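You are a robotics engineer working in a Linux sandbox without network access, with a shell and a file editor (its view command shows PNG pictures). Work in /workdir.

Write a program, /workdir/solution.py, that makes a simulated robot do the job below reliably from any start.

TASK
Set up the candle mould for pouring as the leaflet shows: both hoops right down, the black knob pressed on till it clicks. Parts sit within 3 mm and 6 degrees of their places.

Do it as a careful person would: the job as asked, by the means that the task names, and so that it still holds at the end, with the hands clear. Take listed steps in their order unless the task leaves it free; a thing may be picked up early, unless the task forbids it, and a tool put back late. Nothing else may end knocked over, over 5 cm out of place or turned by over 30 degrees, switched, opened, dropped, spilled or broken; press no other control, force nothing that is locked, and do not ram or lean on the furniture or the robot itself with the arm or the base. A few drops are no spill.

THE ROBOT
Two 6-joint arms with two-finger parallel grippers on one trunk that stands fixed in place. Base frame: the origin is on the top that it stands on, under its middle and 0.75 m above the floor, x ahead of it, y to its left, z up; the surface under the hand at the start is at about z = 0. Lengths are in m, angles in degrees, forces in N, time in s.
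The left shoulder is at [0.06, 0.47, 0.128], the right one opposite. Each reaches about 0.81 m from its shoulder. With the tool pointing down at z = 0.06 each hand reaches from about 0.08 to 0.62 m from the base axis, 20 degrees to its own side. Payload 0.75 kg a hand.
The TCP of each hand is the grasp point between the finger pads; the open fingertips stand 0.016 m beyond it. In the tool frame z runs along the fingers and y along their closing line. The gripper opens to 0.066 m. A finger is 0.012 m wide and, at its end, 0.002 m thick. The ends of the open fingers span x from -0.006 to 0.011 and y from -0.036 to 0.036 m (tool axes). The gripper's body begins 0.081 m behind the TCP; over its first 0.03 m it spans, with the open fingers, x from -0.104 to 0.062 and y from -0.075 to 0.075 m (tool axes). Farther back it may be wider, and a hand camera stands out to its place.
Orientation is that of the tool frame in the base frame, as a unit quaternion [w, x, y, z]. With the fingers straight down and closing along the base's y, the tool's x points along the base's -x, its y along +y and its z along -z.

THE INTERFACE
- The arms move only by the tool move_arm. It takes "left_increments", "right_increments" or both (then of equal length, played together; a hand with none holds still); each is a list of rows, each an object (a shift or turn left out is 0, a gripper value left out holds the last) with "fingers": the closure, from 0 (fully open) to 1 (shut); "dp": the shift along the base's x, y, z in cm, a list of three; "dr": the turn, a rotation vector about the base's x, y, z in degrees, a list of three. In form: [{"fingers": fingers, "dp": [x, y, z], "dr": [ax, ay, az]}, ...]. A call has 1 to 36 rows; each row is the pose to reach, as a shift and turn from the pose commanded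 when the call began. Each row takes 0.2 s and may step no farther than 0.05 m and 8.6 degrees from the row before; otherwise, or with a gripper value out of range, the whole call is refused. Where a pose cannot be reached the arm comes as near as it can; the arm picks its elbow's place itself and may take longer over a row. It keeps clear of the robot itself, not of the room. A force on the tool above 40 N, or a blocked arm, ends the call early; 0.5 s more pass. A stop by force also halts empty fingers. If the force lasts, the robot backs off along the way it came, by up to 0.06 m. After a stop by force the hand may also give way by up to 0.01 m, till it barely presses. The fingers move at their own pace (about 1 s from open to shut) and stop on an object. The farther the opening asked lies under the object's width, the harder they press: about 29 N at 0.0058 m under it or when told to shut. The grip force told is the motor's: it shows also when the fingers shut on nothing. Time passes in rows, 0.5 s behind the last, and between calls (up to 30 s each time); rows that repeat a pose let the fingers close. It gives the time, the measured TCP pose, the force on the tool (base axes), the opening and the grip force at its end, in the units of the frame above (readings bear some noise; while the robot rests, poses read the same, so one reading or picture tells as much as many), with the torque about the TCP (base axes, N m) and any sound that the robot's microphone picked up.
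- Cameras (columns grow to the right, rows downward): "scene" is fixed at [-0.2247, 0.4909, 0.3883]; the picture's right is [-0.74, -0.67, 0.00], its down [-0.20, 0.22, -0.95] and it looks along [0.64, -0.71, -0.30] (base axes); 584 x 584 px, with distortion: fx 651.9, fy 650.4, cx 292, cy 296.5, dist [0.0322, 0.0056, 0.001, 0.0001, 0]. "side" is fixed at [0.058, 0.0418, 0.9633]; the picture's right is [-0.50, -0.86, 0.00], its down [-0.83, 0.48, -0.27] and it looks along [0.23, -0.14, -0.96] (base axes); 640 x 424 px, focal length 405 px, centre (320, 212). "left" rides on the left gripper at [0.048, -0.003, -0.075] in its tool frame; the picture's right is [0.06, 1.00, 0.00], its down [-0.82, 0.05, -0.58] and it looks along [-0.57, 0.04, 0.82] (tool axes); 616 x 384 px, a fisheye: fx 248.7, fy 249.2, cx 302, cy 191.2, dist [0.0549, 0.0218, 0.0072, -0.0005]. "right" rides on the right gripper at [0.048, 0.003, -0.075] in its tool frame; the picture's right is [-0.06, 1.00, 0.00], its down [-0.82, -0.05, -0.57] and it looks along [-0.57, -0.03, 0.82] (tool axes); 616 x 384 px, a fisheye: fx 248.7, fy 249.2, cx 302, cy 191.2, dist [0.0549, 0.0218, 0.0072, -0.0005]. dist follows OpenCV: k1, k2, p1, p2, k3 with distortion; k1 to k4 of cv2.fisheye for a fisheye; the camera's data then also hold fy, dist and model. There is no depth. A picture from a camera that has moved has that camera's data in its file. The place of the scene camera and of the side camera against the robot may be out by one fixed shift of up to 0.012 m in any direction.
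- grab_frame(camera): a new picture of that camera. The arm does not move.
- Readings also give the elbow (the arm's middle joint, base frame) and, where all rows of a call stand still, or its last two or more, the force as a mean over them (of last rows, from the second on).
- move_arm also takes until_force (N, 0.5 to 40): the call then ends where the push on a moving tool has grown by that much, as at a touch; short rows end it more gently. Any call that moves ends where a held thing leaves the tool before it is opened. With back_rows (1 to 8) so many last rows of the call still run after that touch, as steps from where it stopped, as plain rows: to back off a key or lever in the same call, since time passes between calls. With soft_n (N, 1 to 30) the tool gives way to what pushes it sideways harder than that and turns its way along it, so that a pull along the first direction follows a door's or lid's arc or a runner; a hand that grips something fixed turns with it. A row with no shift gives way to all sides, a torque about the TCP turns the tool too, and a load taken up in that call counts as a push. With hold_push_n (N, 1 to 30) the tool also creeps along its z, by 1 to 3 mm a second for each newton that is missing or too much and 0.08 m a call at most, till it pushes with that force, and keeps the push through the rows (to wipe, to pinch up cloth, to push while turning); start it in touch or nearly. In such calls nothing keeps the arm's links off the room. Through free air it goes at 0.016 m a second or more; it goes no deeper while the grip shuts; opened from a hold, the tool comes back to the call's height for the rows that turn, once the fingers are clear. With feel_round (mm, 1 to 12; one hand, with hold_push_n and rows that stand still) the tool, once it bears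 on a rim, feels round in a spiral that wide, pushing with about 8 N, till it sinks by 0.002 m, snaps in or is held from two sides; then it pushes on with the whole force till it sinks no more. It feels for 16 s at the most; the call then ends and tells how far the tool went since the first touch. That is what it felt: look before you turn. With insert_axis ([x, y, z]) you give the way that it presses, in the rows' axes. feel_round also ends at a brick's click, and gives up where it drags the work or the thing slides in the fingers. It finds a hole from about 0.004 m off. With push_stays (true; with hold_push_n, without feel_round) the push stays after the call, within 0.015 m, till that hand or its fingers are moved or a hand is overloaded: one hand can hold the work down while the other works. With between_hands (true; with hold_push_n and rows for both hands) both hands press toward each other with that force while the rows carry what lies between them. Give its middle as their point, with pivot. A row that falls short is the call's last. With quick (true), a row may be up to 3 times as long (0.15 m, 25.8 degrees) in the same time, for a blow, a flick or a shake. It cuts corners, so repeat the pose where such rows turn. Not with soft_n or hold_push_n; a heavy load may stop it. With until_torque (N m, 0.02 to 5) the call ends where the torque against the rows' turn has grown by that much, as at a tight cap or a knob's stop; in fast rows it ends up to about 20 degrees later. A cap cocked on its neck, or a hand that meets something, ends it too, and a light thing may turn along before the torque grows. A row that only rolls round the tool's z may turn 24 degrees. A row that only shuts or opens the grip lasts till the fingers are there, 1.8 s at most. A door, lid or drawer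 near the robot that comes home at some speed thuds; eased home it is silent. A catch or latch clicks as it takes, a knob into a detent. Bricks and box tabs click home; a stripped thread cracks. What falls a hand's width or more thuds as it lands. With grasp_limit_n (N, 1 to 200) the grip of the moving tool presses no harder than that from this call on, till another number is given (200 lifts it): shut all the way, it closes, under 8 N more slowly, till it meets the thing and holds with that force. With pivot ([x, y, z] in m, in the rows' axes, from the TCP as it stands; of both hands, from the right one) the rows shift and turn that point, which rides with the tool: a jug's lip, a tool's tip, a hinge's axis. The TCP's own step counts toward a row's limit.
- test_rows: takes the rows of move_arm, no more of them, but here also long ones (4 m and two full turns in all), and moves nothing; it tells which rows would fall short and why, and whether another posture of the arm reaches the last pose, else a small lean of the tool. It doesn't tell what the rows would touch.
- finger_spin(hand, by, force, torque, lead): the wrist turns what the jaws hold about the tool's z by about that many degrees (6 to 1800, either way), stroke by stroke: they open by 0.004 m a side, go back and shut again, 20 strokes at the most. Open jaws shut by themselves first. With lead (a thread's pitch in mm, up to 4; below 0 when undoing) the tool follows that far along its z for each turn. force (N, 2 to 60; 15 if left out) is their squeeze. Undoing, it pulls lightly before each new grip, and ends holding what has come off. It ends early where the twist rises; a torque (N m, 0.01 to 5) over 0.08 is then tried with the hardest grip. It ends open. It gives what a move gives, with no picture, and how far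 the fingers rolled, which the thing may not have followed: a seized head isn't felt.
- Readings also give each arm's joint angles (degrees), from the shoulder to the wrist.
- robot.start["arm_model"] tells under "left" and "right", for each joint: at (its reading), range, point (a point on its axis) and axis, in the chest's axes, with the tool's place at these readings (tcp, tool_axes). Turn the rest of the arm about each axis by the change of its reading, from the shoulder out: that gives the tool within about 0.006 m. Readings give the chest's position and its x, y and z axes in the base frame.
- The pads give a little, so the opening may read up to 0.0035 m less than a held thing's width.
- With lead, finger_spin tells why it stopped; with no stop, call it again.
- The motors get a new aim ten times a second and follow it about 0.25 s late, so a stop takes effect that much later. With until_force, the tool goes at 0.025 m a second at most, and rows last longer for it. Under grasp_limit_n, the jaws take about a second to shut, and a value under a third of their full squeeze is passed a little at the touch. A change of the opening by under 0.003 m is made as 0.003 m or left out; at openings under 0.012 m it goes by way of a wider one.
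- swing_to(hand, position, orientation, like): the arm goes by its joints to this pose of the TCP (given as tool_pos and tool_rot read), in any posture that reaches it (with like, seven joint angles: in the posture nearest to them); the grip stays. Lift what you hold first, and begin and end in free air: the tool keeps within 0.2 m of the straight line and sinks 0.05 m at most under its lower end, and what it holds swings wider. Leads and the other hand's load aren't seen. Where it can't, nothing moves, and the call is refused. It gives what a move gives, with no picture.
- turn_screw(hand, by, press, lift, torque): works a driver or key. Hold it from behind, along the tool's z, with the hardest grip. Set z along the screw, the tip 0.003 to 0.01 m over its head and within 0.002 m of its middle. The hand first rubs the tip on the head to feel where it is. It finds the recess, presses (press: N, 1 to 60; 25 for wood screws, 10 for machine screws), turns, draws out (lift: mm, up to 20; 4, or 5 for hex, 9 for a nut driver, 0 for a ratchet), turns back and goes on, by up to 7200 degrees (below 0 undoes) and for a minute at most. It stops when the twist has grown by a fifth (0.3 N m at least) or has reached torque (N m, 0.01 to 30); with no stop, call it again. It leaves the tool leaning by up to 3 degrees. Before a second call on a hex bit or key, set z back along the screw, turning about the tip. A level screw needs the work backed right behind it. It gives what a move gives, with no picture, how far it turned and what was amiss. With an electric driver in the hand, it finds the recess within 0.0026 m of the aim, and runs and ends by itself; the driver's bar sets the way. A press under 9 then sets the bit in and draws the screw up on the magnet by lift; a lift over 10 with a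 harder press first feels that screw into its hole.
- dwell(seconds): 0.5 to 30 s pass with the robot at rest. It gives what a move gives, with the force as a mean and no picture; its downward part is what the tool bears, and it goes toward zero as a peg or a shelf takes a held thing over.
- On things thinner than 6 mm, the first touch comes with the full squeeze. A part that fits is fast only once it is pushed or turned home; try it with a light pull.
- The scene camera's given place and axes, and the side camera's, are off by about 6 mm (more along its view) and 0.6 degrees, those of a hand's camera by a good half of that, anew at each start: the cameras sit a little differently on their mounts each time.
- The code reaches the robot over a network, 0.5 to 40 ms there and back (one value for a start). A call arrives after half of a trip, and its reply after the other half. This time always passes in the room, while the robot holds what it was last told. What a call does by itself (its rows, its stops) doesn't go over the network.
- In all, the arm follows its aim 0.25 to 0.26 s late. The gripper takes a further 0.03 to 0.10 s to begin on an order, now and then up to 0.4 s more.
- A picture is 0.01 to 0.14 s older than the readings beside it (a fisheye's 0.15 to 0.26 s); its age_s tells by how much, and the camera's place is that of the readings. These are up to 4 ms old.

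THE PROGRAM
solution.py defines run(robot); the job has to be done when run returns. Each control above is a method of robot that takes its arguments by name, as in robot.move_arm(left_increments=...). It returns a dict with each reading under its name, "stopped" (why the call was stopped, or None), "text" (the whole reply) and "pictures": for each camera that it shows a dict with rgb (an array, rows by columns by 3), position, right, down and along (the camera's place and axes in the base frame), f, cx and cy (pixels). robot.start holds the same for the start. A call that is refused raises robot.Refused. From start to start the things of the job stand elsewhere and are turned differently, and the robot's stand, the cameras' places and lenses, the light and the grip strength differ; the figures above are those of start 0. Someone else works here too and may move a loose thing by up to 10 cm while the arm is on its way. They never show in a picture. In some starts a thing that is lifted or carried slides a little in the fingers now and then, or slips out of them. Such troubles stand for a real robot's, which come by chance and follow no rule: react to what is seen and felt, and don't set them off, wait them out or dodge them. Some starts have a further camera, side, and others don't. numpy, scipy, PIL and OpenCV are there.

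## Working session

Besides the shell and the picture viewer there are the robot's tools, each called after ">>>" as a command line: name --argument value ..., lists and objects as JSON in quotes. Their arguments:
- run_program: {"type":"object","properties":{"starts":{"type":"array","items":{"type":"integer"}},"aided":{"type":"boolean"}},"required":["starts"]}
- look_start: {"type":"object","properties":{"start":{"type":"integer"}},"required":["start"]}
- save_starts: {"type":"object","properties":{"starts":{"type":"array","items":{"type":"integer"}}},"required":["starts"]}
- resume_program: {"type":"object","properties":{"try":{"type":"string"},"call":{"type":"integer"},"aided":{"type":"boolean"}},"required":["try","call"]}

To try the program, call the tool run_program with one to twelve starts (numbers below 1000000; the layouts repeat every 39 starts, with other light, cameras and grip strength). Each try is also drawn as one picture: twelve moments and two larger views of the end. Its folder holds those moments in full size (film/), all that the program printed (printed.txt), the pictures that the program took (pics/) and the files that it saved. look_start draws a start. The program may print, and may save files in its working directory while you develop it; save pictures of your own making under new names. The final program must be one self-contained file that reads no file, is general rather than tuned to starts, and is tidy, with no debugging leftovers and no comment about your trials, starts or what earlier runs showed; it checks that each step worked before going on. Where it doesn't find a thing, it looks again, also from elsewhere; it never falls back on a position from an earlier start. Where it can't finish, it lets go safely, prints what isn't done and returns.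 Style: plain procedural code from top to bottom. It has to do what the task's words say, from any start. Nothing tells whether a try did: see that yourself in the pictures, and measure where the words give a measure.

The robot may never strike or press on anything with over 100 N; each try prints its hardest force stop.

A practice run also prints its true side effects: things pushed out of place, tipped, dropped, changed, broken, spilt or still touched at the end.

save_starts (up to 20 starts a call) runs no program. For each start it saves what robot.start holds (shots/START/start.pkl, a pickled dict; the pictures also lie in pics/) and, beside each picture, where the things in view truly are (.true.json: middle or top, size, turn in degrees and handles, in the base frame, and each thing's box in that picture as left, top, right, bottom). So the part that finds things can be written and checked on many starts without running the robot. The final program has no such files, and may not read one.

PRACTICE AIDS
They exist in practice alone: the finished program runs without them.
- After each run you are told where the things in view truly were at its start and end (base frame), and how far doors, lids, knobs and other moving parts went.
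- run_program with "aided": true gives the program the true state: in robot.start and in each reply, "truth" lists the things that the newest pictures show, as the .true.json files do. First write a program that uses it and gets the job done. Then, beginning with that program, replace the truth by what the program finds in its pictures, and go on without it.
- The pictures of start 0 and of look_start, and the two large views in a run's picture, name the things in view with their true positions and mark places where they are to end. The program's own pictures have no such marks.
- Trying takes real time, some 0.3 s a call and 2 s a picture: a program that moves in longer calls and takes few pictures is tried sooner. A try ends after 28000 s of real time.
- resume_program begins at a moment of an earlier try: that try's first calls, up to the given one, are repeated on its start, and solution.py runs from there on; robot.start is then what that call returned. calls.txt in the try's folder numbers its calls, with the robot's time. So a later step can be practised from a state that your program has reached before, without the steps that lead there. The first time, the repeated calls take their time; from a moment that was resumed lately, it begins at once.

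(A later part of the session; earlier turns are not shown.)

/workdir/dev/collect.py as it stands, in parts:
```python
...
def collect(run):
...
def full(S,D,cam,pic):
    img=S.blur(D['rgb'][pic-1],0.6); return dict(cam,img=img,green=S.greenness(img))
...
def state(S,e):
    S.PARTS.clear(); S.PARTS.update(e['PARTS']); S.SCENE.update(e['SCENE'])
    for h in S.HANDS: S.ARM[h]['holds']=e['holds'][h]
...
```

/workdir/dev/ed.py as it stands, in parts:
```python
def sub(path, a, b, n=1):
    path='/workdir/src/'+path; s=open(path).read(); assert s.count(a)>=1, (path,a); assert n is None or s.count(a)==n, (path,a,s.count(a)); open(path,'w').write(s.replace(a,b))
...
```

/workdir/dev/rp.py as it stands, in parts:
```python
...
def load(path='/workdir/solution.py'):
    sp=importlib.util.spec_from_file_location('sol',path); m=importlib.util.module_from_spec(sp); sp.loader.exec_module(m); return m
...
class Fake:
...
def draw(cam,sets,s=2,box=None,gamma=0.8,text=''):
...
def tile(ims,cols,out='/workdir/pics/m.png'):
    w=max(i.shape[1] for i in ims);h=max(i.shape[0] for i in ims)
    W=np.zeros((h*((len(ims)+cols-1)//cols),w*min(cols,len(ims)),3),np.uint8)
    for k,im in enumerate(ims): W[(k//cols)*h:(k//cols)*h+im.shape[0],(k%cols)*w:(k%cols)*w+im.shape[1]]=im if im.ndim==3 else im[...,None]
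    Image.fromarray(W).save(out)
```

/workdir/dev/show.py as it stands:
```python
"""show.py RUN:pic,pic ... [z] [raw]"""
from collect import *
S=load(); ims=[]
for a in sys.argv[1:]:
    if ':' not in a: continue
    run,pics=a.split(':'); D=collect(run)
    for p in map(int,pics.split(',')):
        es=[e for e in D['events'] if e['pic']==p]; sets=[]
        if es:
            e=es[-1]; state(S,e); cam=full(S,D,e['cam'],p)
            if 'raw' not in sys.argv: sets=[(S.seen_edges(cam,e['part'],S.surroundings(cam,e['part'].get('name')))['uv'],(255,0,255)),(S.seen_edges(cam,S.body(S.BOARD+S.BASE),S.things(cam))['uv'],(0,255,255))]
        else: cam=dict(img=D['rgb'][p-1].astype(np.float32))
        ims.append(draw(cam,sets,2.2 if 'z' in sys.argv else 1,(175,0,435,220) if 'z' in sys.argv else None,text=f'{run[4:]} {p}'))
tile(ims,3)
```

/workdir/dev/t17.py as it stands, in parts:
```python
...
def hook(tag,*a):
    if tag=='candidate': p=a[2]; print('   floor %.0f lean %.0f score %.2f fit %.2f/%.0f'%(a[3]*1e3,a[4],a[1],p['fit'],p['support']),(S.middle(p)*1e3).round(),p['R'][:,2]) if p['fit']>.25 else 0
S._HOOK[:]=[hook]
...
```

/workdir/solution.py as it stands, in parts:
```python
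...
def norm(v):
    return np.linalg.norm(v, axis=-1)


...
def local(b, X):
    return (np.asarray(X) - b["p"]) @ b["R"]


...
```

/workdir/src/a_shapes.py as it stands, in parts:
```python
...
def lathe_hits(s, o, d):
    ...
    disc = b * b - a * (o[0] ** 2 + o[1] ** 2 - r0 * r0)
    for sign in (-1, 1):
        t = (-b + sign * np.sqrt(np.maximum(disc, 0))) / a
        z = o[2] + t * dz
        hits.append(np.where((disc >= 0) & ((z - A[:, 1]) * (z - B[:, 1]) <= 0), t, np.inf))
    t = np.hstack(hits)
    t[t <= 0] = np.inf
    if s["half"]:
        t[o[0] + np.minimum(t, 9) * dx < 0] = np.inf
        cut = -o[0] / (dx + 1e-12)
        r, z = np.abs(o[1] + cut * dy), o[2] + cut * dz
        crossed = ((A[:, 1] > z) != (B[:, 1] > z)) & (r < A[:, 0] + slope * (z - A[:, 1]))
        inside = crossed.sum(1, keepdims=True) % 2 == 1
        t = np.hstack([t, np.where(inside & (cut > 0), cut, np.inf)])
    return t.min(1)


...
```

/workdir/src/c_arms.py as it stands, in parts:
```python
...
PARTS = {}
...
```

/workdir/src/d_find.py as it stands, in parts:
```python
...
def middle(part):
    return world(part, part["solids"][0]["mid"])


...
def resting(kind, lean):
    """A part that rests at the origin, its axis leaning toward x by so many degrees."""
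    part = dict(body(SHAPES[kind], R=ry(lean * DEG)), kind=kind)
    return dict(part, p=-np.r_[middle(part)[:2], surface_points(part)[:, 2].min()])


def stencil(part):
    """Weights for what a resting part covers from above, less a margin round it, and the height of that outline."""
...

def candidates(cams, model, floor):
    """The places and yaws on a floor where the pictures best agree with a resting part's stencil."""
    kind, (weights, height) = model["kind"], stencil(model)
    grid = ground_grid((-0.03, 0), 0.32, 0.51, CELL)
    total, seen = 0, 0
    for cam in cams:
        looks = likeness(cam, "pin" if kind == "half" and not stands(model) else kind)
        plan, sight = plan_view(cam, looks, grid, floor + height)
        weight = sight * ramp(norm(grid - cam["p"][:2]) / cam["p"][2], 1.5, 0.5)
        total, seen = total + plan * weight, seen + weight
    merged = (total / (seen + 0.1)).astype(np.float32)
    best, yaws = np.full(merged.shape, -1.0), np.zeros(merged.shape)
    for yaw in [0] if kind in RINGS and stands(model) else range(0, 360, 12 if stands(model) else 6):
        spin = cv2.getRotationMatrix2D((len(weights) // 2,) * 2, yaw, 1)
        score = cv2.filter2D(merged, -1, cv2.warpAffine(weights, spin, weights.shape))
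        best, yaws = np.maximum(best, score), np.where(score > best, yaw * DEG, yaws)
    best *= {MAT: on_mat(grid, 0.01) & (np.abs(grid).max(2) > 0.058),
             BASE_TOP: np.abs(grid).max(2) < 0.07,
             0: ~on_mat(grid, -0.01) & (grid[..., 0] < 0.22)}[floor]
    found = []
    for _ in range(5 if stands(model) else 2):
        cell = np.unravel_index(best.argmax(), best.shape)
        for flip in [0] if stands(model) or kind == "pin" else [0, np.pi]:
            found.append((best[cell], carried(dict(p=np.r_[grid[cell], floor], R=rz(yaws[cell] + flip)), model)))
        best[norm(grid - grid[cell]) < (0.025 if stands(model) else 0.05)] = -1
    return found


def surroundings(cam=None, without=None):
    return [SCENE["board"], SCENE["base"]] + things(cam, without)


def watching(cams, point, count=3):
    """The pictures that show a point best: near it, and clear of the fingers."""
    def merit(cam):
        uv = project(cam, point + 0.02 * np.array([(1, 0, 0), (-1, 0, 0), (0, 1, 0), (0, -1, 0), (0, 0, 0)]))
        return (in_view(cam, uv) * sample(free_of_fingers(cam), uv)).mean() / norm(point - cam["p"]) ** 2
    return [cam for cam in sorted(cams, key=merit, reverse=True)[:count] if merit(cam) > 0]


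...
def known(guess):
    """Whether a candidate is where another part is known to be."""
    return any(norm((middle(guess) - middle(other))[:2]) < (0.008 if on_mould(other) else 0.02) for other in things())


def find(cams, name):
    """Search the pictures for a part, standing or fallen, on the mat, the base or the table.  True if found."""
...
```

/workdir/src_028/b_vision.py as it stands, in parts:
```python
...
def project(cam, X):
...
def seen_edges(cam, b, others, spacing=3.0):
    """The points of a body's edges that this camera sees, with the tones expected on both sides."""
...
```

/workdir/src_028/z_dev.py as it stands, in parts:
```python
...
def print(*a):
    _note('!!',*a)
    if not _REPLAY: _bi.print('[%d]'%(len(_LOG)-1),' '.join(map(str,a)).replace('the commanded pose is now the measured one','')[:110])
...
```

View /workdir/pics/m.png

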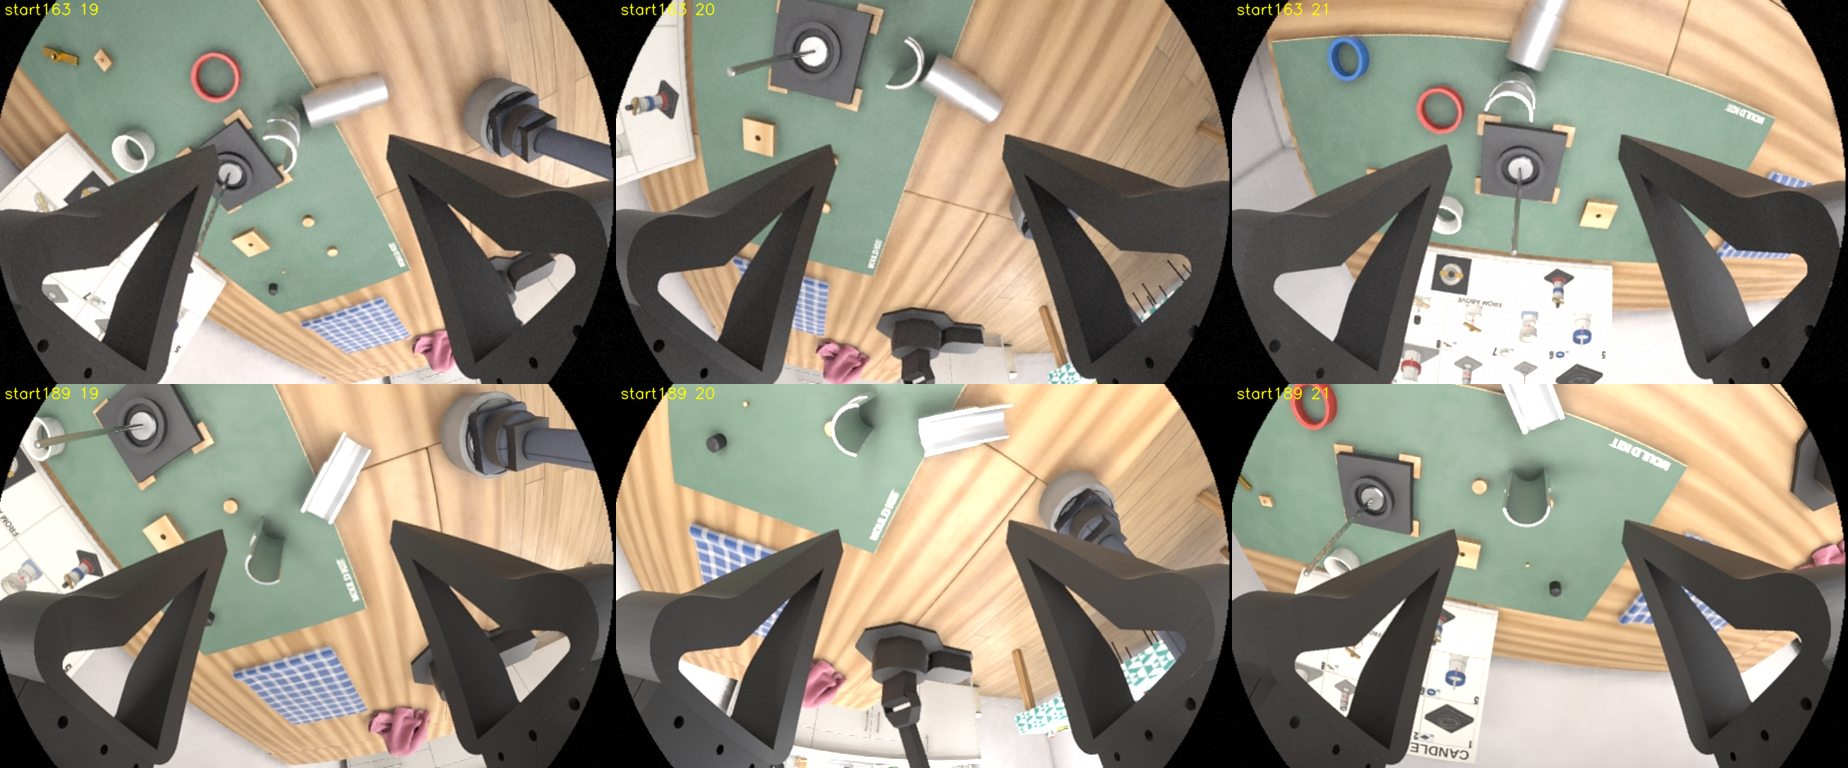

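```bash
cd /workdir; cat runs/030_start191/notes.txt | tail -60; ls runs/030_start191; cat dev/rp.py
```

```text
== first half (call 71, pic 22)
  take first half 16.78 right tilt 95 open 60 pinch (2.0 0.0 50.0) (-109.7 -43.1 30.3)
  fit pic23 first half 0.74/112 (-109.0 -43.0 30.3) moved (0.7 0.2 -0.0) (1.3 -0.1 0.3)
  fit pic24 first half 0.67/340 (-109.2 -43.1 31.0) moved (-0.2 -0.1 0.7) (-1.8 0.7 -0.5)
  settle 1 (0.8 -0.5 0.5)
  shut 44.7
== first half (call 79, pic 24)
  held pic25 first half 0.66/304 at (-100.5 -71.7 51.7) change (0.8 0.2 -0.1) (0.8 0.3 0.3)
  settle 1 (-0.1 -0.1 1.0)
  foot put (-99.0 -69.5 31.9) [-0.4, 1.1, 1.9]
== first half (call 86, pic 25)
  take first half 7.10 right tilt 65 open 60 pinch (2.0 0.0 50.0) (-99.0 -69.5 31.9)
  fit pic26 first half 0.27/86 (-100.9 -69.7 32.5) moved (-1.9 -0.3 0.6) (-0.2 6.5 -1.9)
  fit pic27 first half 0.18/79 (-100.4 -70.1 32.1) moved (0.5 -0.3 -0.4) (0.3 2.7 0.3)
  settle 2 (-0.8 -0.1 0.7)
  shut 44.7
== first half (call 94, pic 27)
  held pic28 first half 0.73/301 at (162.9 -282.4 29.4) change (-0.3 -0.7 -0.9) (-0.4 0.4 -1.1)
  settle 1 (-0.1 0.4 0.3)
  foot put (160.5 -280.7 9.1) [6.7, -1.8, 1.8]
== first half (call 100, pic 28)
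  take first half 0.24 right tilt 0 open 56 pinch (8.0 0.0 90.0) (160.5 -280.7 9.0)
  fit pic29 first half 0.57/133 (160.4 -281.0 8.3) moved (-0.1 -0.3 -0.7) (-0.2 0.1 1.3)
  fit pic30 first half 0.56/178 (160.3 -280.6 9.1) moved (-0.2 0.4 0.8) (0.1 0.0 -0.5)
  settle 2 (-0.0 0.1 -0.5)
  shut 40.5
== first half (call 109, pic 30)
  call 110 ['stopped in row 9 (right hand): the held thing left the tool; the commanded pose is now the measured one']
!! first half: the right arm was stopped: stopped in row 9 (right hand): the held thing left the tool; the commanded pose is now the measured one
== first half (call 110, pic 30)
== first half (call 117, pic 32)
  take first half inf None None (167.1 -279.6 8.7)
!! first half: neither hand can get at it
== first half (call 117, pic 32)
== first half (call 121, pic 34)
  take first half inf None None (167.9 -278.2 5.4)
!! first half: neither hand can get at it
== first half (call 121, pic 34)
== first half (call 125, pic 36)
  take first half inf None None (168.0 -278.2 4.1)
!! first half: neither hand can get at it
== first half (call 125, pic 36)
== first half (call 129, pic 38)
  take first half inf None None (165.4 -279.0 9.0)
!! first half: neither hand can get at it
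== first half (call 129, pic 38)
== first half (call 133, pic 40)
  take first half inf None None (166.0 -279.1 9.2)
!! first half: neither hand can get at it
== first half (call 133, pic 40)
== first half (call 137, pic 42)
  take first half inf None None (167.8 -278.1 4.5)
!! first half: neither hand can get at it
== first half (call 137, pic 42)
== first half (call 141, pic 44)
  take first half inf None None (166.9 -278.9 9.0)
!! first half: neither hand can get at it
== first half (call 141, pic 44)
!! Not done: first half, second half, large hoop, small hoop, collar, bar, knob
cpu 93 s, calls 146, pictures 46
calls.txt
cams.pkl
film
film.png
log.pkl
mark_100.pkl
mark_109.pkl
mark_110.pkl
mark_117.pkl
mark_121.pkl
mark_125.pkl
mark_129.pkl
mark_133.pkl
mark_137.pkl
mark_141.pkl
mark_25.pkl
mark_29.pkl
mark_40.pkl
mark_50.pkl
mark_54.pkl
mark_62.pkl
mark_64.pkl
mark_71.pkl
mark_79.pkl
mark_86.pkl
mark_94.pkl
notes.txt
pics
printed.txt
solution.py
import pickle,sys,os,numpy as np,cv2,importlib.util
from PIL import Image
np.set_printoptions(precision=2,suppress=True,linewidth=200)
os.environ['REPLAY']='1'
def load(path='/workdir/solution.py'):
    sp=importlib.util.spec_from_file_location('sol',path); m=importlib.util.module_from_spec(sp); sp.loader.exec_module(m); return m
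class End(BaseException): pass
class Fake:
    Refused=type('Refused',(Exception,),{})
    def __init__(s,run): s.L=pickle.load(open(f'/workdir/runs/{run}/log.pkl','rb')); s.start=s.L[0][2]; s.i=0
    def __getattr__(s,n):
        def call(**k):
            s.i+=1
            if s.i>=len(s.L) or s.L[s.i][0]!=n: print('replay ends at',s.i,n); raise End()
            return s.L[s.i][2]
        return call
def draw(cam,sets,s=2,box=None,gamma=0.8,text=''):
    x0,y0,x1,y1=box or (0,0,616,384)
    im=(255*(np.clip(cam['img'][y0:y1,x0:x1],0,255)/255.)**gamma).astype(np.uint8)
    im=cv2.resize(im,None,fx=s,fy=s,interpolation=cv2.INTER_CUBIC)
    for uv,col in sets:
        for u,v in uv:
            if abs(u)<2000 and abs(v)<2000: cv2.circle(im,(int(((u-x0+.5)*s-.5)*16),int(((v-y0+.5)*s-.5)*16)),10,col,-1,cv2.LINE_AA,4)
    cv2.putText(im,text,(4,14),0,.5,(255,255,0),1,cv2.LINE_AA)
    return im
def tile(ims,cols,out='/workdir/pics/m.png'):
    w=max(i.shape[1] for i in ims);h=max(i.shape[0] for i in ims)
    W=np.zeros((h*((len(ims)+cols-1)//cols),w*min(cols,len(ims)),3),np.uint8)
    for k,im in enumerate(ims): W[(k//cols)*h:(k//cols)*h+im.shape[0],(k%cols)*w:(k%cols)*w+im.shape[1]]=im if im.ndim==3 else im[...,None]
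    Image.fromarray(W).save(out)
```

```bash
cd /workdir/dev; python3 show.py 030_start191:31,32,33,34,35,36 | tail -5; grep -n "half" ../runs/030_start191/printed.txt | tail -8
```

```text
4:[117] first half: neither hand can get at it
5:[121] first half: neither hand can get at it
6:[125] first half: neither hand can get at it
7:[129] first half: neither hand can get at it
8:[133] first half: neither hand can get at it
9:[137] first half: neither hand can get at it
10:[141] first half: neither hand can get at it
11:[146] Not done: first half, second half, large hoop, small hoop, collar, bar, knob
```

View /workdir/pics/m.png

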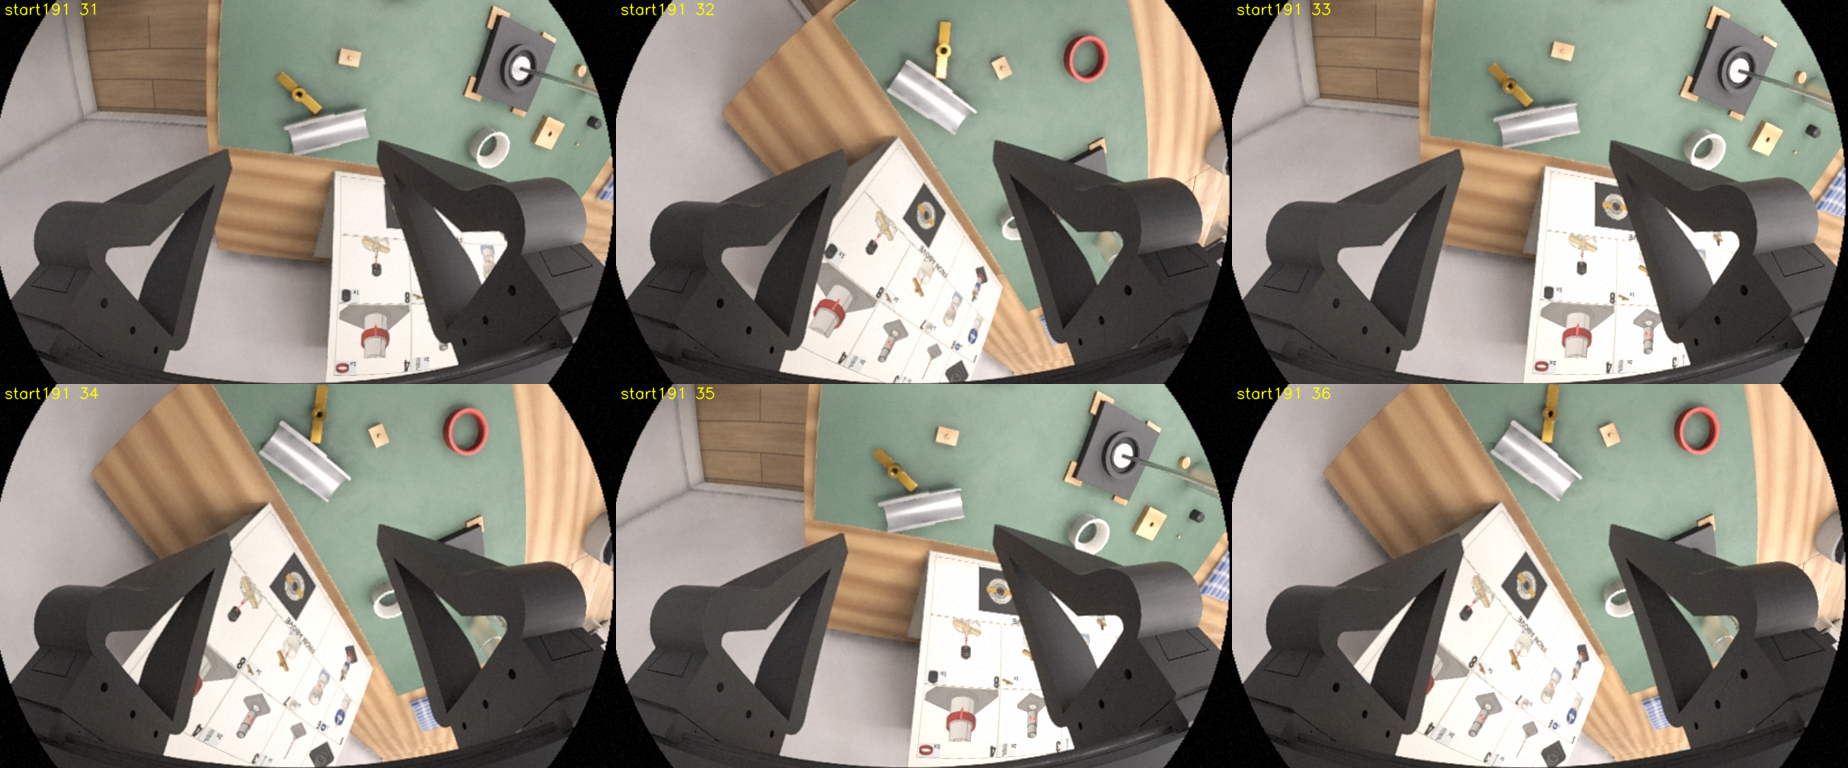

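```bash
cd /workdir/dev; cat > t29.py <<'E'
"""t29.py RUN:name:pics  -> draw all candidates with a high score"""
from collect import *
S=load(); ims=[]; C=[]
def hook(tag,*a):
    if tag=='candidate' and a[1]>0.45: C.append(a)
S._HOOK[:]=[hook]
for a in sys.argv[1:]:
    run,name,pics=a.split(':'); D=collect(run); name=name.replace('_',' ')
    pics=list(map(int,pics.split(','))); state(S,D['looks'][pics[0]]); cams=[full(S,D,D['looks'][p]['cam'],p) for p in pics]
    C.clear(); ok=S.find(cams,name); print(a,ok)
    for _,score,b,floor,lean in C:
        print('   floor %.0f lean %.0f score %.2f fit %.2f/%.0f'%(floor*1e3,lean,score,b['fit'],b['support']),(S.middle(b)*1e3).round(),b['R'][:,2],b['R'][:,0])
        for cam in S.watching(cams,S.middle(b))[:2]:
            u,v=S.project(cam,S.middle(b)).astype(int); u=np.clip(u,70,546); v=np.clip(v,60,324)
            ims.append(draw(cam,[(S.seen_edges(cam,b,S.surroundings(None,name))['uv'],(255,0,255))],3,(u-70,v-60,u+70,v+60),gamma=1.5,text='%s %.0f %.2f/%.0f'%(run[9:],lean,b['fit'],b['support'])))
tile(ims,4)
E
python3 t29.py 030_start191:first_half:31,32
```

```text
030_start191:first_half:31,32 True
   floor 9 lean 0 score 0.61 fit 0.22/27 [ 97. -65.  59.] [ 0. -0.  1.] [-1.   -0.03  0.  ]
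   floor 9 lean 0 score 0.61 fit 0.16/31 [ 10. -76.  59.] [-0.  0.  1.] [ 0.11 -0.99  0.  ]
   floor 9 lean 0 score 0.45 fit 0.16/50 [ 182. -151.   59.] [-0.04  0.04  1.  ] [ 1.   -0.02  0.04]
   floor 9 lean -90 score 0.89 fit 0.42/98 [ 147. -234.    9.] [-0.4   0.92  0.01] [0.25 0.1  0.96]
   floor 9 lean -90 score 0.89 fit 0.35/86 [ 147. -234.    9.] [ 0.41 -0.91  0.  ] [0.11 0.05 0.99]
```

View /workdir/pics/m.png

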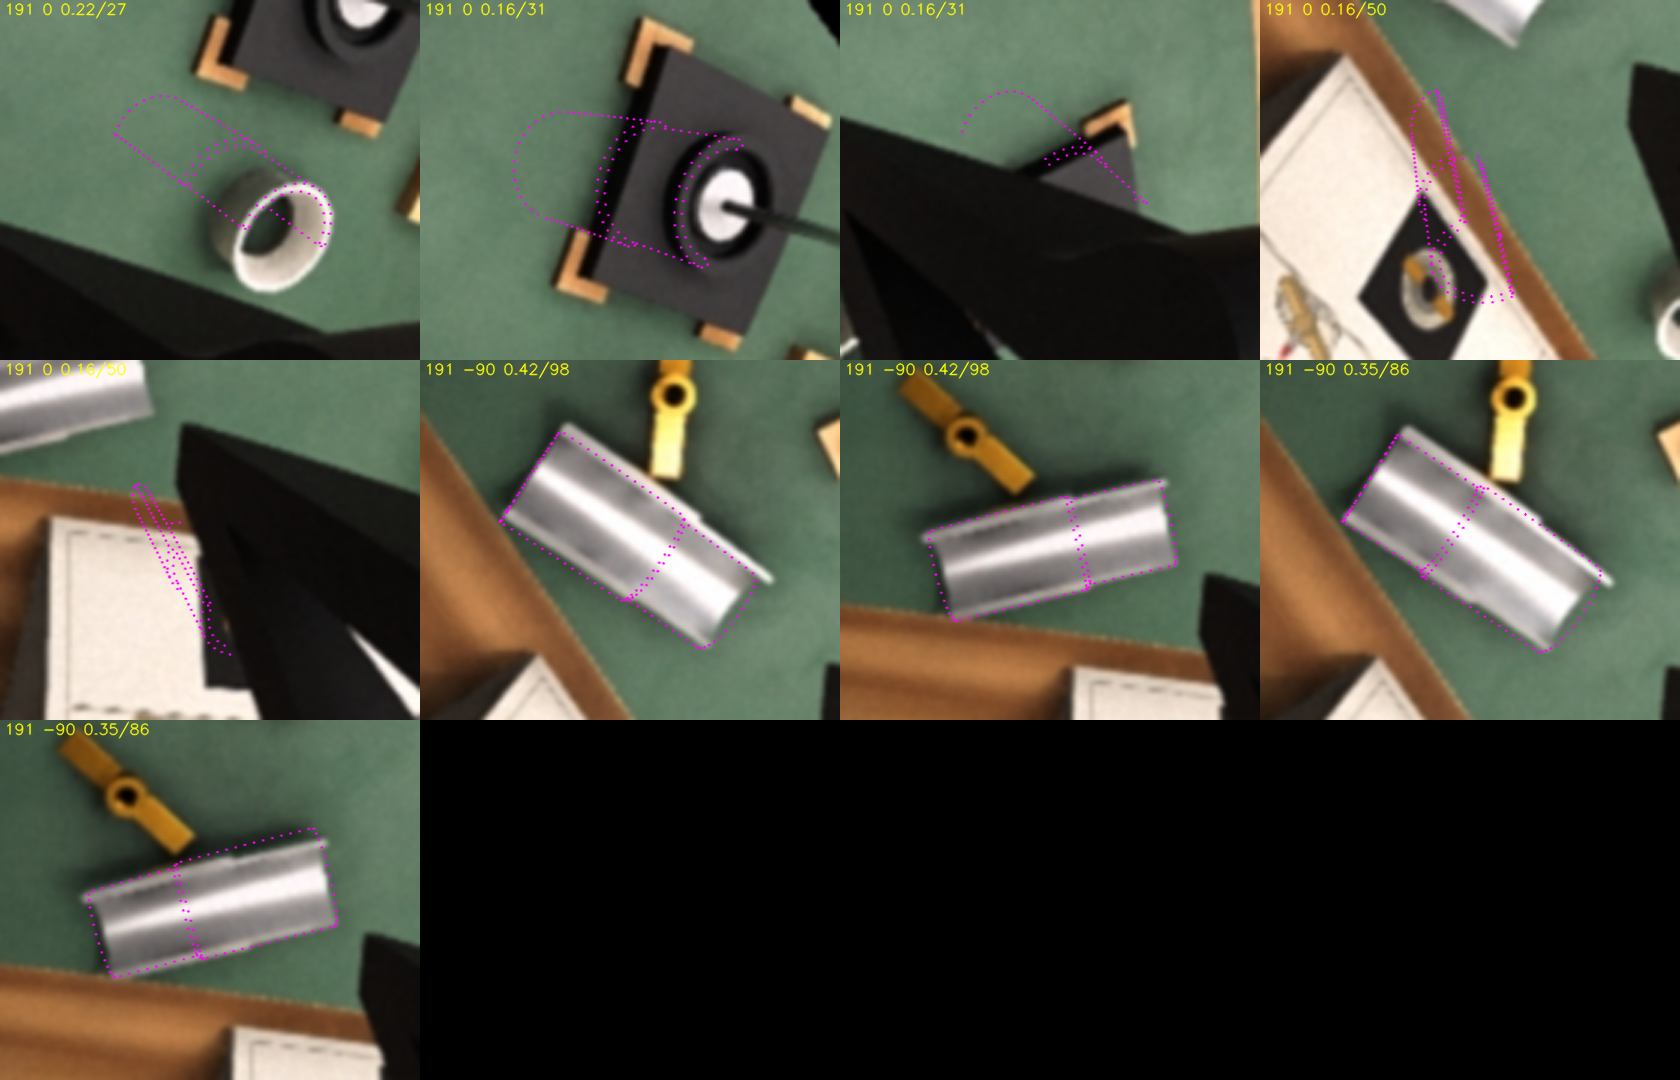

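```bash
cd /workdir/dev; cat > t30.py <<'E'
from collect import *
S=load(); D=collect('030_start191'); ims=[]
for p in (31,33,35,37,39,41,32,34,36,38,40,42):
    cam=full(S,D,D['looks'][p]['cam'],p); u,v=S.project(cam,np.array([.147,-.234,.02])).astype(int)
    ims.append(draw(cam,[],2.2,(u-70,v-60,u+70,v+60),gamma=1.3,text=str(p)))
tile(ims,6)
state(S,D['looks'][31]); cams=[full(S,D,D['looks'][p]['cam'],p) for p in (31,32)]
print({k:(S.middle(v)*1e3).round() for k,v in S.PARTS.items()})
for sc,g in S.candidates(cams,S.resting('half',90),S.MAT): print(sc,S.middle(g),S.known(g))
E
python3 t30.py
```

```text
{'knob': array([ 22., 237.,  20.]), 'bar': array([ 102., -277.,   16.]), 'collar': array([119.,  10.,  23.]), 'small hoop': array([ -63., -309.,   17.]), 'large hoop': array([ -58., -188.,   17.]), 'second half': array([-36., 188.,  59.]), 'pin': array([-0., -0., 93.])}
0.32079455256462097 [ 0.18 -0.09  0.03] False
0.32079455256462097 [ 0.18 -0.09  0.03] False
0.3197692036628723 [ 0.16 -0.01  0.03] False
0.3197692036628723 [ 0.16 -0.01  0.03] False
```

View /workdir/pics/m.png

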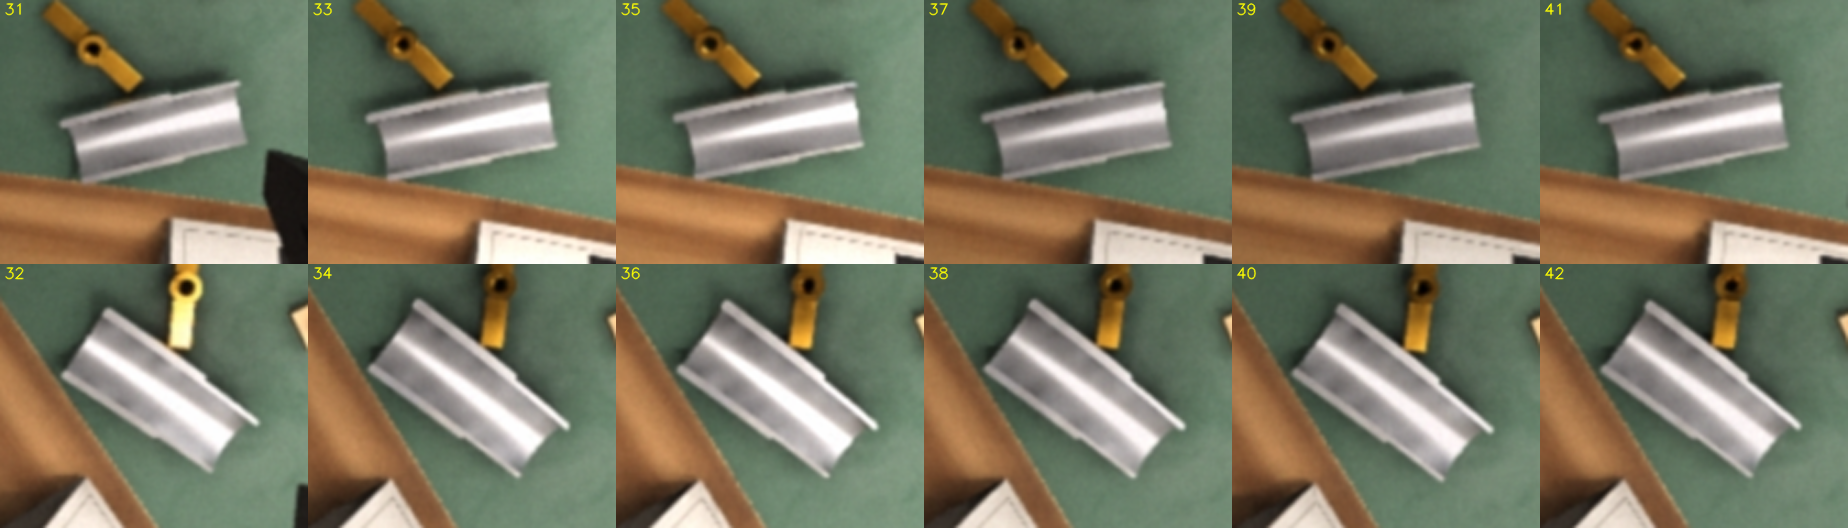

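```bash
cd /workdir/dev; cat > t31.py <<'E'
from collect import *
S=load(); ims=[]
for kind,lean in (('half',90),('half',-90),('pin',96),('pin',80),('red',90),('collar',84),('knob',90)):
    w,z=S.stencil(S.resting(kind,lean)); print(kind,lean,z,(w>0).sum(),(w<0).sum())
    ims.append(cv2.resize(np.uint8(128+100*np.sign(w)),None,fx=2,fy=2,interpolation=0))
tile(ims,7)
E
python3 t31.py
```

```text
half 90 0.02293568734514376 350 1630
half -90 0.007355383172700488 2025 1090
pin 96 0.012951778475342858 614 1304
pin 80 0.02869506919701778 628 1294
red 90 0.048312958635115144 407 600
collar 84 0.0297497423125507 789 688
knob 90 0.01541785326086552 189 388
```

View /workdir/pics/m.png

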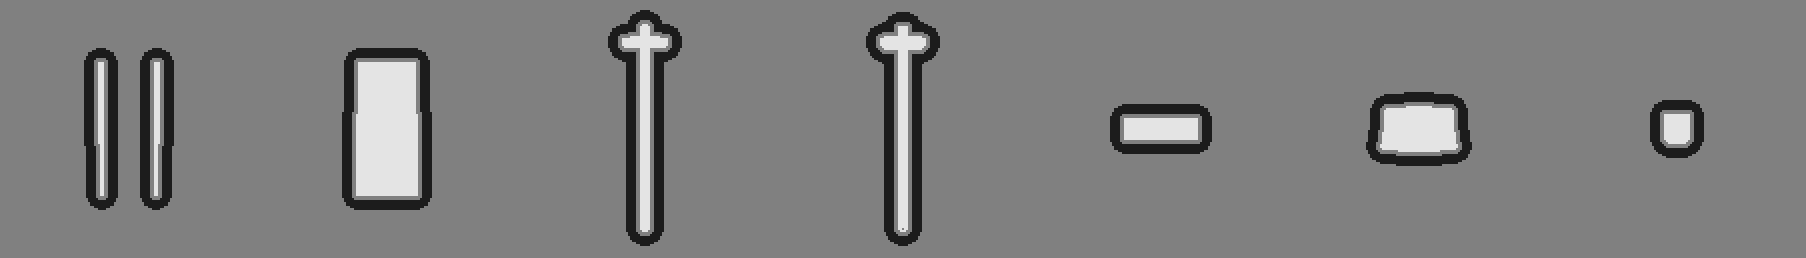

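```bash
cd /workdir; cat dev/ed.py; python3 - <<'E'
import sys; sys.path.insert(0,'dev')
from ed import *
sub('src/a_shapes.py','np.minimum(t, 9) * dx','np.minimum(t, 99) * dx') if False else None
E
sed -i 's/np.minimum(t, 9) \* dx/np.minimum(t, 99) * dx/' src/a_shapes.py; grep -n "minimum(t, 99)" src/a_shapes.py; sed -n '/== first half/,$p' runs/030_start196/notes.txt | cut -c1-330 | head -60
```

```text
def sub(path, a, b, n=1):
    path='/workdir/src/'+path; s=open(path).read(); assert s.count(a)>=1, (path,a); assert n is None or s.count(a)==n, (path,a,s.count(a)); open(path,'w').write(s.replace(a,b))
def fn(path, name, new, upto=None):
    """replace top-level function name (through upto) by new text"""
    import re
    path='/workdir/src/'+path; s=open(path).read(); i=s.index('def '+name+'('); k=s.index('def '+upto+'(') if upto else i
    m=re.search(r'\n\n\n(?=\S)',s[k:]); j=k+m.end() if m else len(s)
    open(path,'w').write(s[:i]+(new.strip('\n')+'\n\n\n' if new.strip() else '')+s[j:])
122:        t[o[0] + np.minimum(t, 99) * dx < 0] = np.inf
== first half (call 46, pic 16)
  take first half 0.36 right tilt 0 open 56 pinch (8.0 0.0 90.0) (-110.0 5.0 9.0)
  fit pic17 first half 0.53/127 (-109.8 4.8 8.5) moved (0.2 -0.2 -0.5) (0.0 -0.1 -2.4)
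  fit pic18 first half 0.58/193 (-109.7 4.9 8.8) moved (0.1 0.0 0.3) (-0.1 -0.0 0.2)
  settle 1 (-0.7 -0.6 0.1)
  shut 40.3
  call 54 ['stopped in row 6 (right hand): the held thing left the tool; the commanded pose is now the measured one']
!! first half: the right arm was stopped: stopped in row 6 (right hand): the held thing left the tool; the commanded pose is now the measured one
== first half (call 54, pic 18)
== first half (call 61, pic 20)
  take first half 5.56 right tilt 55 open 60 pinch (2.0 0.0 50.0) (-103.7 -1.2 31.9)
  fit pic21 first half 0.67/224 (-102.7 -1.5 30.1) moved (1.0 -0.2 -1.9) (0.8 -0.1 -0.2)
  fit pic22 first half 0.70/326 (-103.0 -1.3 30.0) moved (-0.2 0.2 -0.1) (1.0 -0.8 0.0)
  settle 0 (-0.1 -0.8 0.3)
  shut 44.4
== first half (call 67, pic 22)
  DROP first half [-0.103  0.067  0.051] 14 30
!! first half: dropped by the harness
== first half (call 69, pic 22)
== first half (call 76, pic 24)
  take first half 7.78 right tilt 75 open 57 pinch (2.0 0.0 74.0) (-128.1 64.8 37.0)
  fit pic25 first half 0.70/106 (-128.4 64.7 37.0) moved (-0.3 -0.2 0.0) (0.9 -0.6 0.2)
  call 79 ["right hand out of reach, approached as far as the arm can: row 20 (row 20: the arm would meet the robot's body; short by 0.006 m and 4.0 degrees)"]
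  call 80 ["right hand out of reach, approached as far as the arm can: row 13 (row 13: the arm would meet the robot's body; short by 0.007 m and 0.0 degrees)"]
  fit pic26 first half 0.80/147 (-127.7 64.6 36.4) moved (0.8 -0.1 -0.6) (-1.3 1.3 -0.4)
  settle 2 (20.6 6.4 -135.2)
  shut 0.0
!! first half: the fingers missed it
== first half (call 88, pic 26)
  call 89 ['right hand out of reach, approached as far as the arm can: row 2 (row 2: joint 5 at its end (1 is at the shoulder); short by 0.02 m and 1.0 degrees)']
  register pic27 0.74/399 (1.2 1.6 -2.6)
  call 91 ['right hand out of reach, approached as far as the arm can: row 1 (row 1: joint 5 at its end (1 is at the shoulder); short by 0.018 m and 6.0 degrees)']
== first half (call 92, pic 28)
  take first half 7.24 right tilt 75 open 57 pinch (2.0 0.0 74.0) (-125.1 63.7 32.2)
  call 93 ['right hand out of reach, approached as far as the arm can: row 1 (row 1: joint 5 at its end (1 is at the shoulder); short by 0.036 m and 6.0 degrees)']
  fit pic29 first half 0.75/93 (-124.4 63.1 32.2) moved (0.6 -0.6 0.1) (-1.4 1.0 -0.1)
  call 95 ['right hand out of reach, approached as far as the arm can: row 1 (row 1: joint 5 at its end (1 is at the shoulder); short by 0.025 m and 7.0 degrees)']
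  call 96 ['right hand out of reach, approached as far as the arm can: row 1 (row 1: joint 5 at its end (1 is at the shoulder); short by 0.039 m and 3.0 degrees)']
  fit pic30 first half 0.73/104 (-125.2 64.7 32.3) moved (-0.8 1.6 0.0) (2.4 -2.2 -0.1)
  call 99 ['right hand out of reach, approached as far as the arm can: row 2 (row 2: joint 5 at its end (1 is at the shoulder); short by 0.015 m and 1.0 degrees)']
  settle 2 (21.1 15.0 -147.6)
  shut 0.0
!! first half: the fingers missed it
== first half (call 106, pic 30)
  call 107 ['right hand out of reach, approached as far as the arm can: row 2 (row 2: joint 5 at its end (1 is at the shoulder); short by 0.032 m and 3.0 degrees)']
  call 109 ['right hand out of reach, approached as far as the arm can: row 1 (row 1: joint 5 at its end (1 is at the shoulder); short by 0.022 m and 6.0 degrees)']
== first half (call 110, pic 32)
  take first half 7.28 right tilt 75 open 57 pinch (2.0 0.0 74.0) (-124.6 63.0 32.1)
  call 111 ['right hand out of reach, approached as far as the arm can: row 1 (row 1: joint 5 at its end (1 is at the shoulder); short by 0.042 m and 7.0 degrees)']
  fit pic33 first half 0.76/91 (-124.7 62.7 32.1) moved (-0.0 -0.2 -0.0) (-0.2 0.0 0.2)
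  call 113 ['right hand out of reach, approached as far as the arm can: row 1 (row 1: joint 5 at its end (1 is at the shoulder); short by 0.03 m and 7.0 degrees)']
  call 114 ['right hand out of reach, approached as far as the arm can: row 1 (row 1: joint 5 at its end (1 is at the shoulder); short by 0.044 m and 4.0 degrees)']
  register pic34 0.47/201 (2.4 2.1 -2.0)
  fit pic34 first half 0.57/79 (-125.9 67.2 30.9) moved (-1.2 4.4 -1.2) (-12.3 11.1 -0.2)
  call 117 ['right hand out of reach, approached as far as the arm can: row 2 (row 2: joint 5 at its end (1 is at the shoulder); short by 0.009 m and 1.0 degrees)']
  settle 2 (23.5 16.2 -162.2)
  shut 0.0
!! first half: the fingers missed it
== first half (call 124, pic 34)
  call 125 ['right hand out of reach, approached as far as the arm can: row 1 (row 1: joint 5 at its end (1 is at the shoulder); short by 0.012 m and 1.0 degrees)']
```

View /workdir/runs/030_start196/film.png

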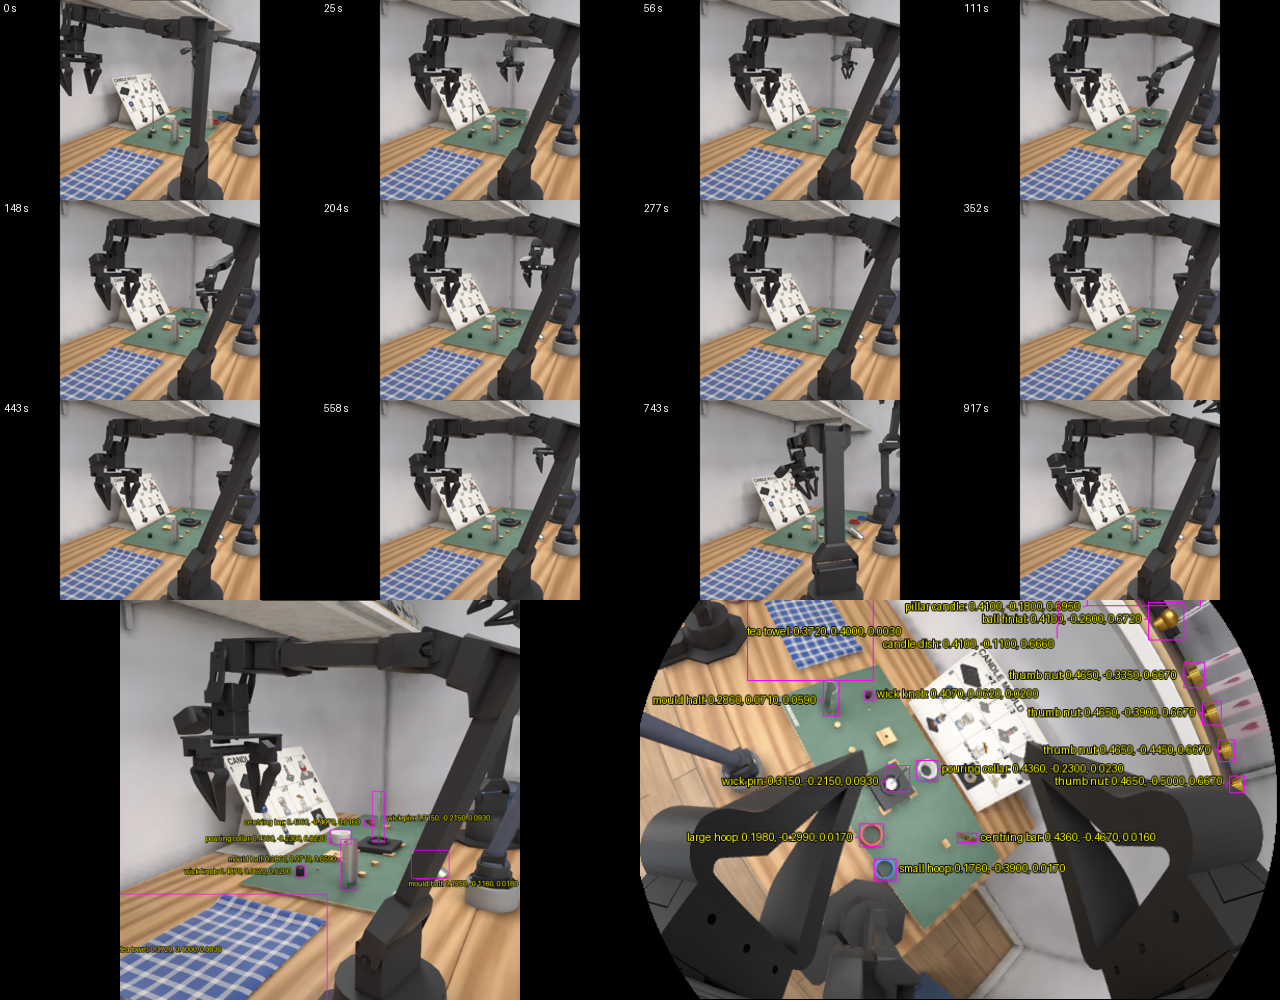

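```bash
cd /workdir/dev; cat > t32.py <<'E'
from rp import *
from scipy.spatial.transform import Rotation
S=load('/workdir/runs/030_start196/solution.py'); L=Fake('030_start196').L
for i in (78,79,80,81):
    n,k,r=L[i]; print(i,n,len(k.get('right_increments',[])),r['stopped'],[x for x in r if not x.startswith(('left','right'))]); 
    if n!='grab_frame':
        print(r['text'][:400].split('\n')[0]); w,x,y,z=r['right_tool_rot']; R=Rotation.from_quat([x,y,z,w]).as_matrix(); p=np.array(r['right_tool_pos']); print(p*1e3,R.T,r['right_joint angles'],r['right_elbow'])
        tool=dict(p=p,R=R); post=np.c_[np.zeros((40,2)),np.linspace(0,.4,40)]
        X=S.local(tool,post); b=S.PALM_BOXES
        print('gap to axis',np.linalg.norm(np.maximum(0,np.maximum(b[:,::2]-X[:,None],X[:,None]-b[:,1::2])),axis=-1).min(0)*1e3,'wrist',(p-0.1997*R[:,2])*1e3)
E
python3 t32.py; grep -l "robot's body" ../runs/*/notes.txt
```

```text
78 grab_frame 0 None ['stopped', 'text', 'taken', 'pictures']
79 move_arm 28 None ['stopped', 'text', 't', 'chest position', 'chest axes', 'pictures']
t: 222.8
[105.1 -95.  169.5] [[ 0.6  -0.69  0.4 ]
 [-0.59 -0.72 -0.37]
 [ 0.54 -0.01 -0.84]] [99.4, 6.6, 0.0, 99.1, -32.3, 82.4, -30.0] [0.045, -0.377, 0.4189]
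gap to axis [  0.   132.42  21.94] wrist [ -2.59 -92.48 337.66]
80 move_arm 22 None ['stopped', 'text', 't', 'chest position', 'chest axes', 'pictures']
t: 225.9
[104.3 -93.4 173.2] [[ 0.6  -0.69  0.4 ]
 [-0.58 -0.73 -0.37]
 [ 0.54 -0.01 -0.84]] [99.6, 6.8, 0.0, 98.3, -32.6, 83.1, -30.3] [0.0441, -0.377, 0.419]
gap to axis [  0.   130.37  20.67] wrist [ -4.18 -91.16 340.85]
81 grab_frame 0 None ['stopped', 'text', 'taken', 'pictures']
../runs/027_start164/notes.txt
../runs/030_start196/notes.txt
```

```bash
cd /workdir/runs; grep -c "out of reach" 0[12]*/notes.txt 03*/notes.txt | grep -v ":0"; grep -h "out of reach" 01[5-9]*/notes.txt 02*/notes.txt | cut -c1-220 | head; echo; cat 0[12]*/notes.txt 03*/notes.txt | grep "^  call" | sed 's/call [0-9]* //; s/[0-9.]\+/N/g' | cut -c1-170 | sort | uniq -c | sort -rn | head -20
```

```text
027_start164/notes.txt:1
030_start196/notes.txt:128
  call 97 ["right hand out of reach, approached as far as the arm can: row 5 (row 5: the arm would meet the robot's body; short by 0.013 m and 0.0 degrees)"]

     94   ['right hand out of reach, approached as far as the arm can: row N (row N: joint N at its end (N is at the shoulder); short by N m and N degrees)']
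     76   ['heard: snap']
     18   ['right hand out of reach, approached as far as the arm can: row N (row N: the arm is stretched; short by N m and N degrees)']
     15   ['stopped in row N (right hand): the held thing left the tool; the commanded pose is now the measured one']
     13   ['right hand out of reach, approached as far as the arm can: row N (row N: joint N, N at its end (N is at the shoulder); short by N m and N degrees)']
      5   ['heard: thud']
      3   ["right hand out of reach, approached as far as the arm can: row N (row N: the arm would meet the robot's body; short by N m and N degrees)"]
      3   None ['heard: snap']
      1   stopped in row N (right hand): the held thing left the tool; the commanded pose is now the measured one ['stopped in row N (right hand): the held thing left the tool; t
      1   ['stopped in row N (left hand): the held thing left the tool; the commanded pose is now the measured one']
      1   ["right hand out of reach, approached as far as the arm can: row N (row N: the arm can't take that pose from this posture; short by N m and N degrees)"]
```

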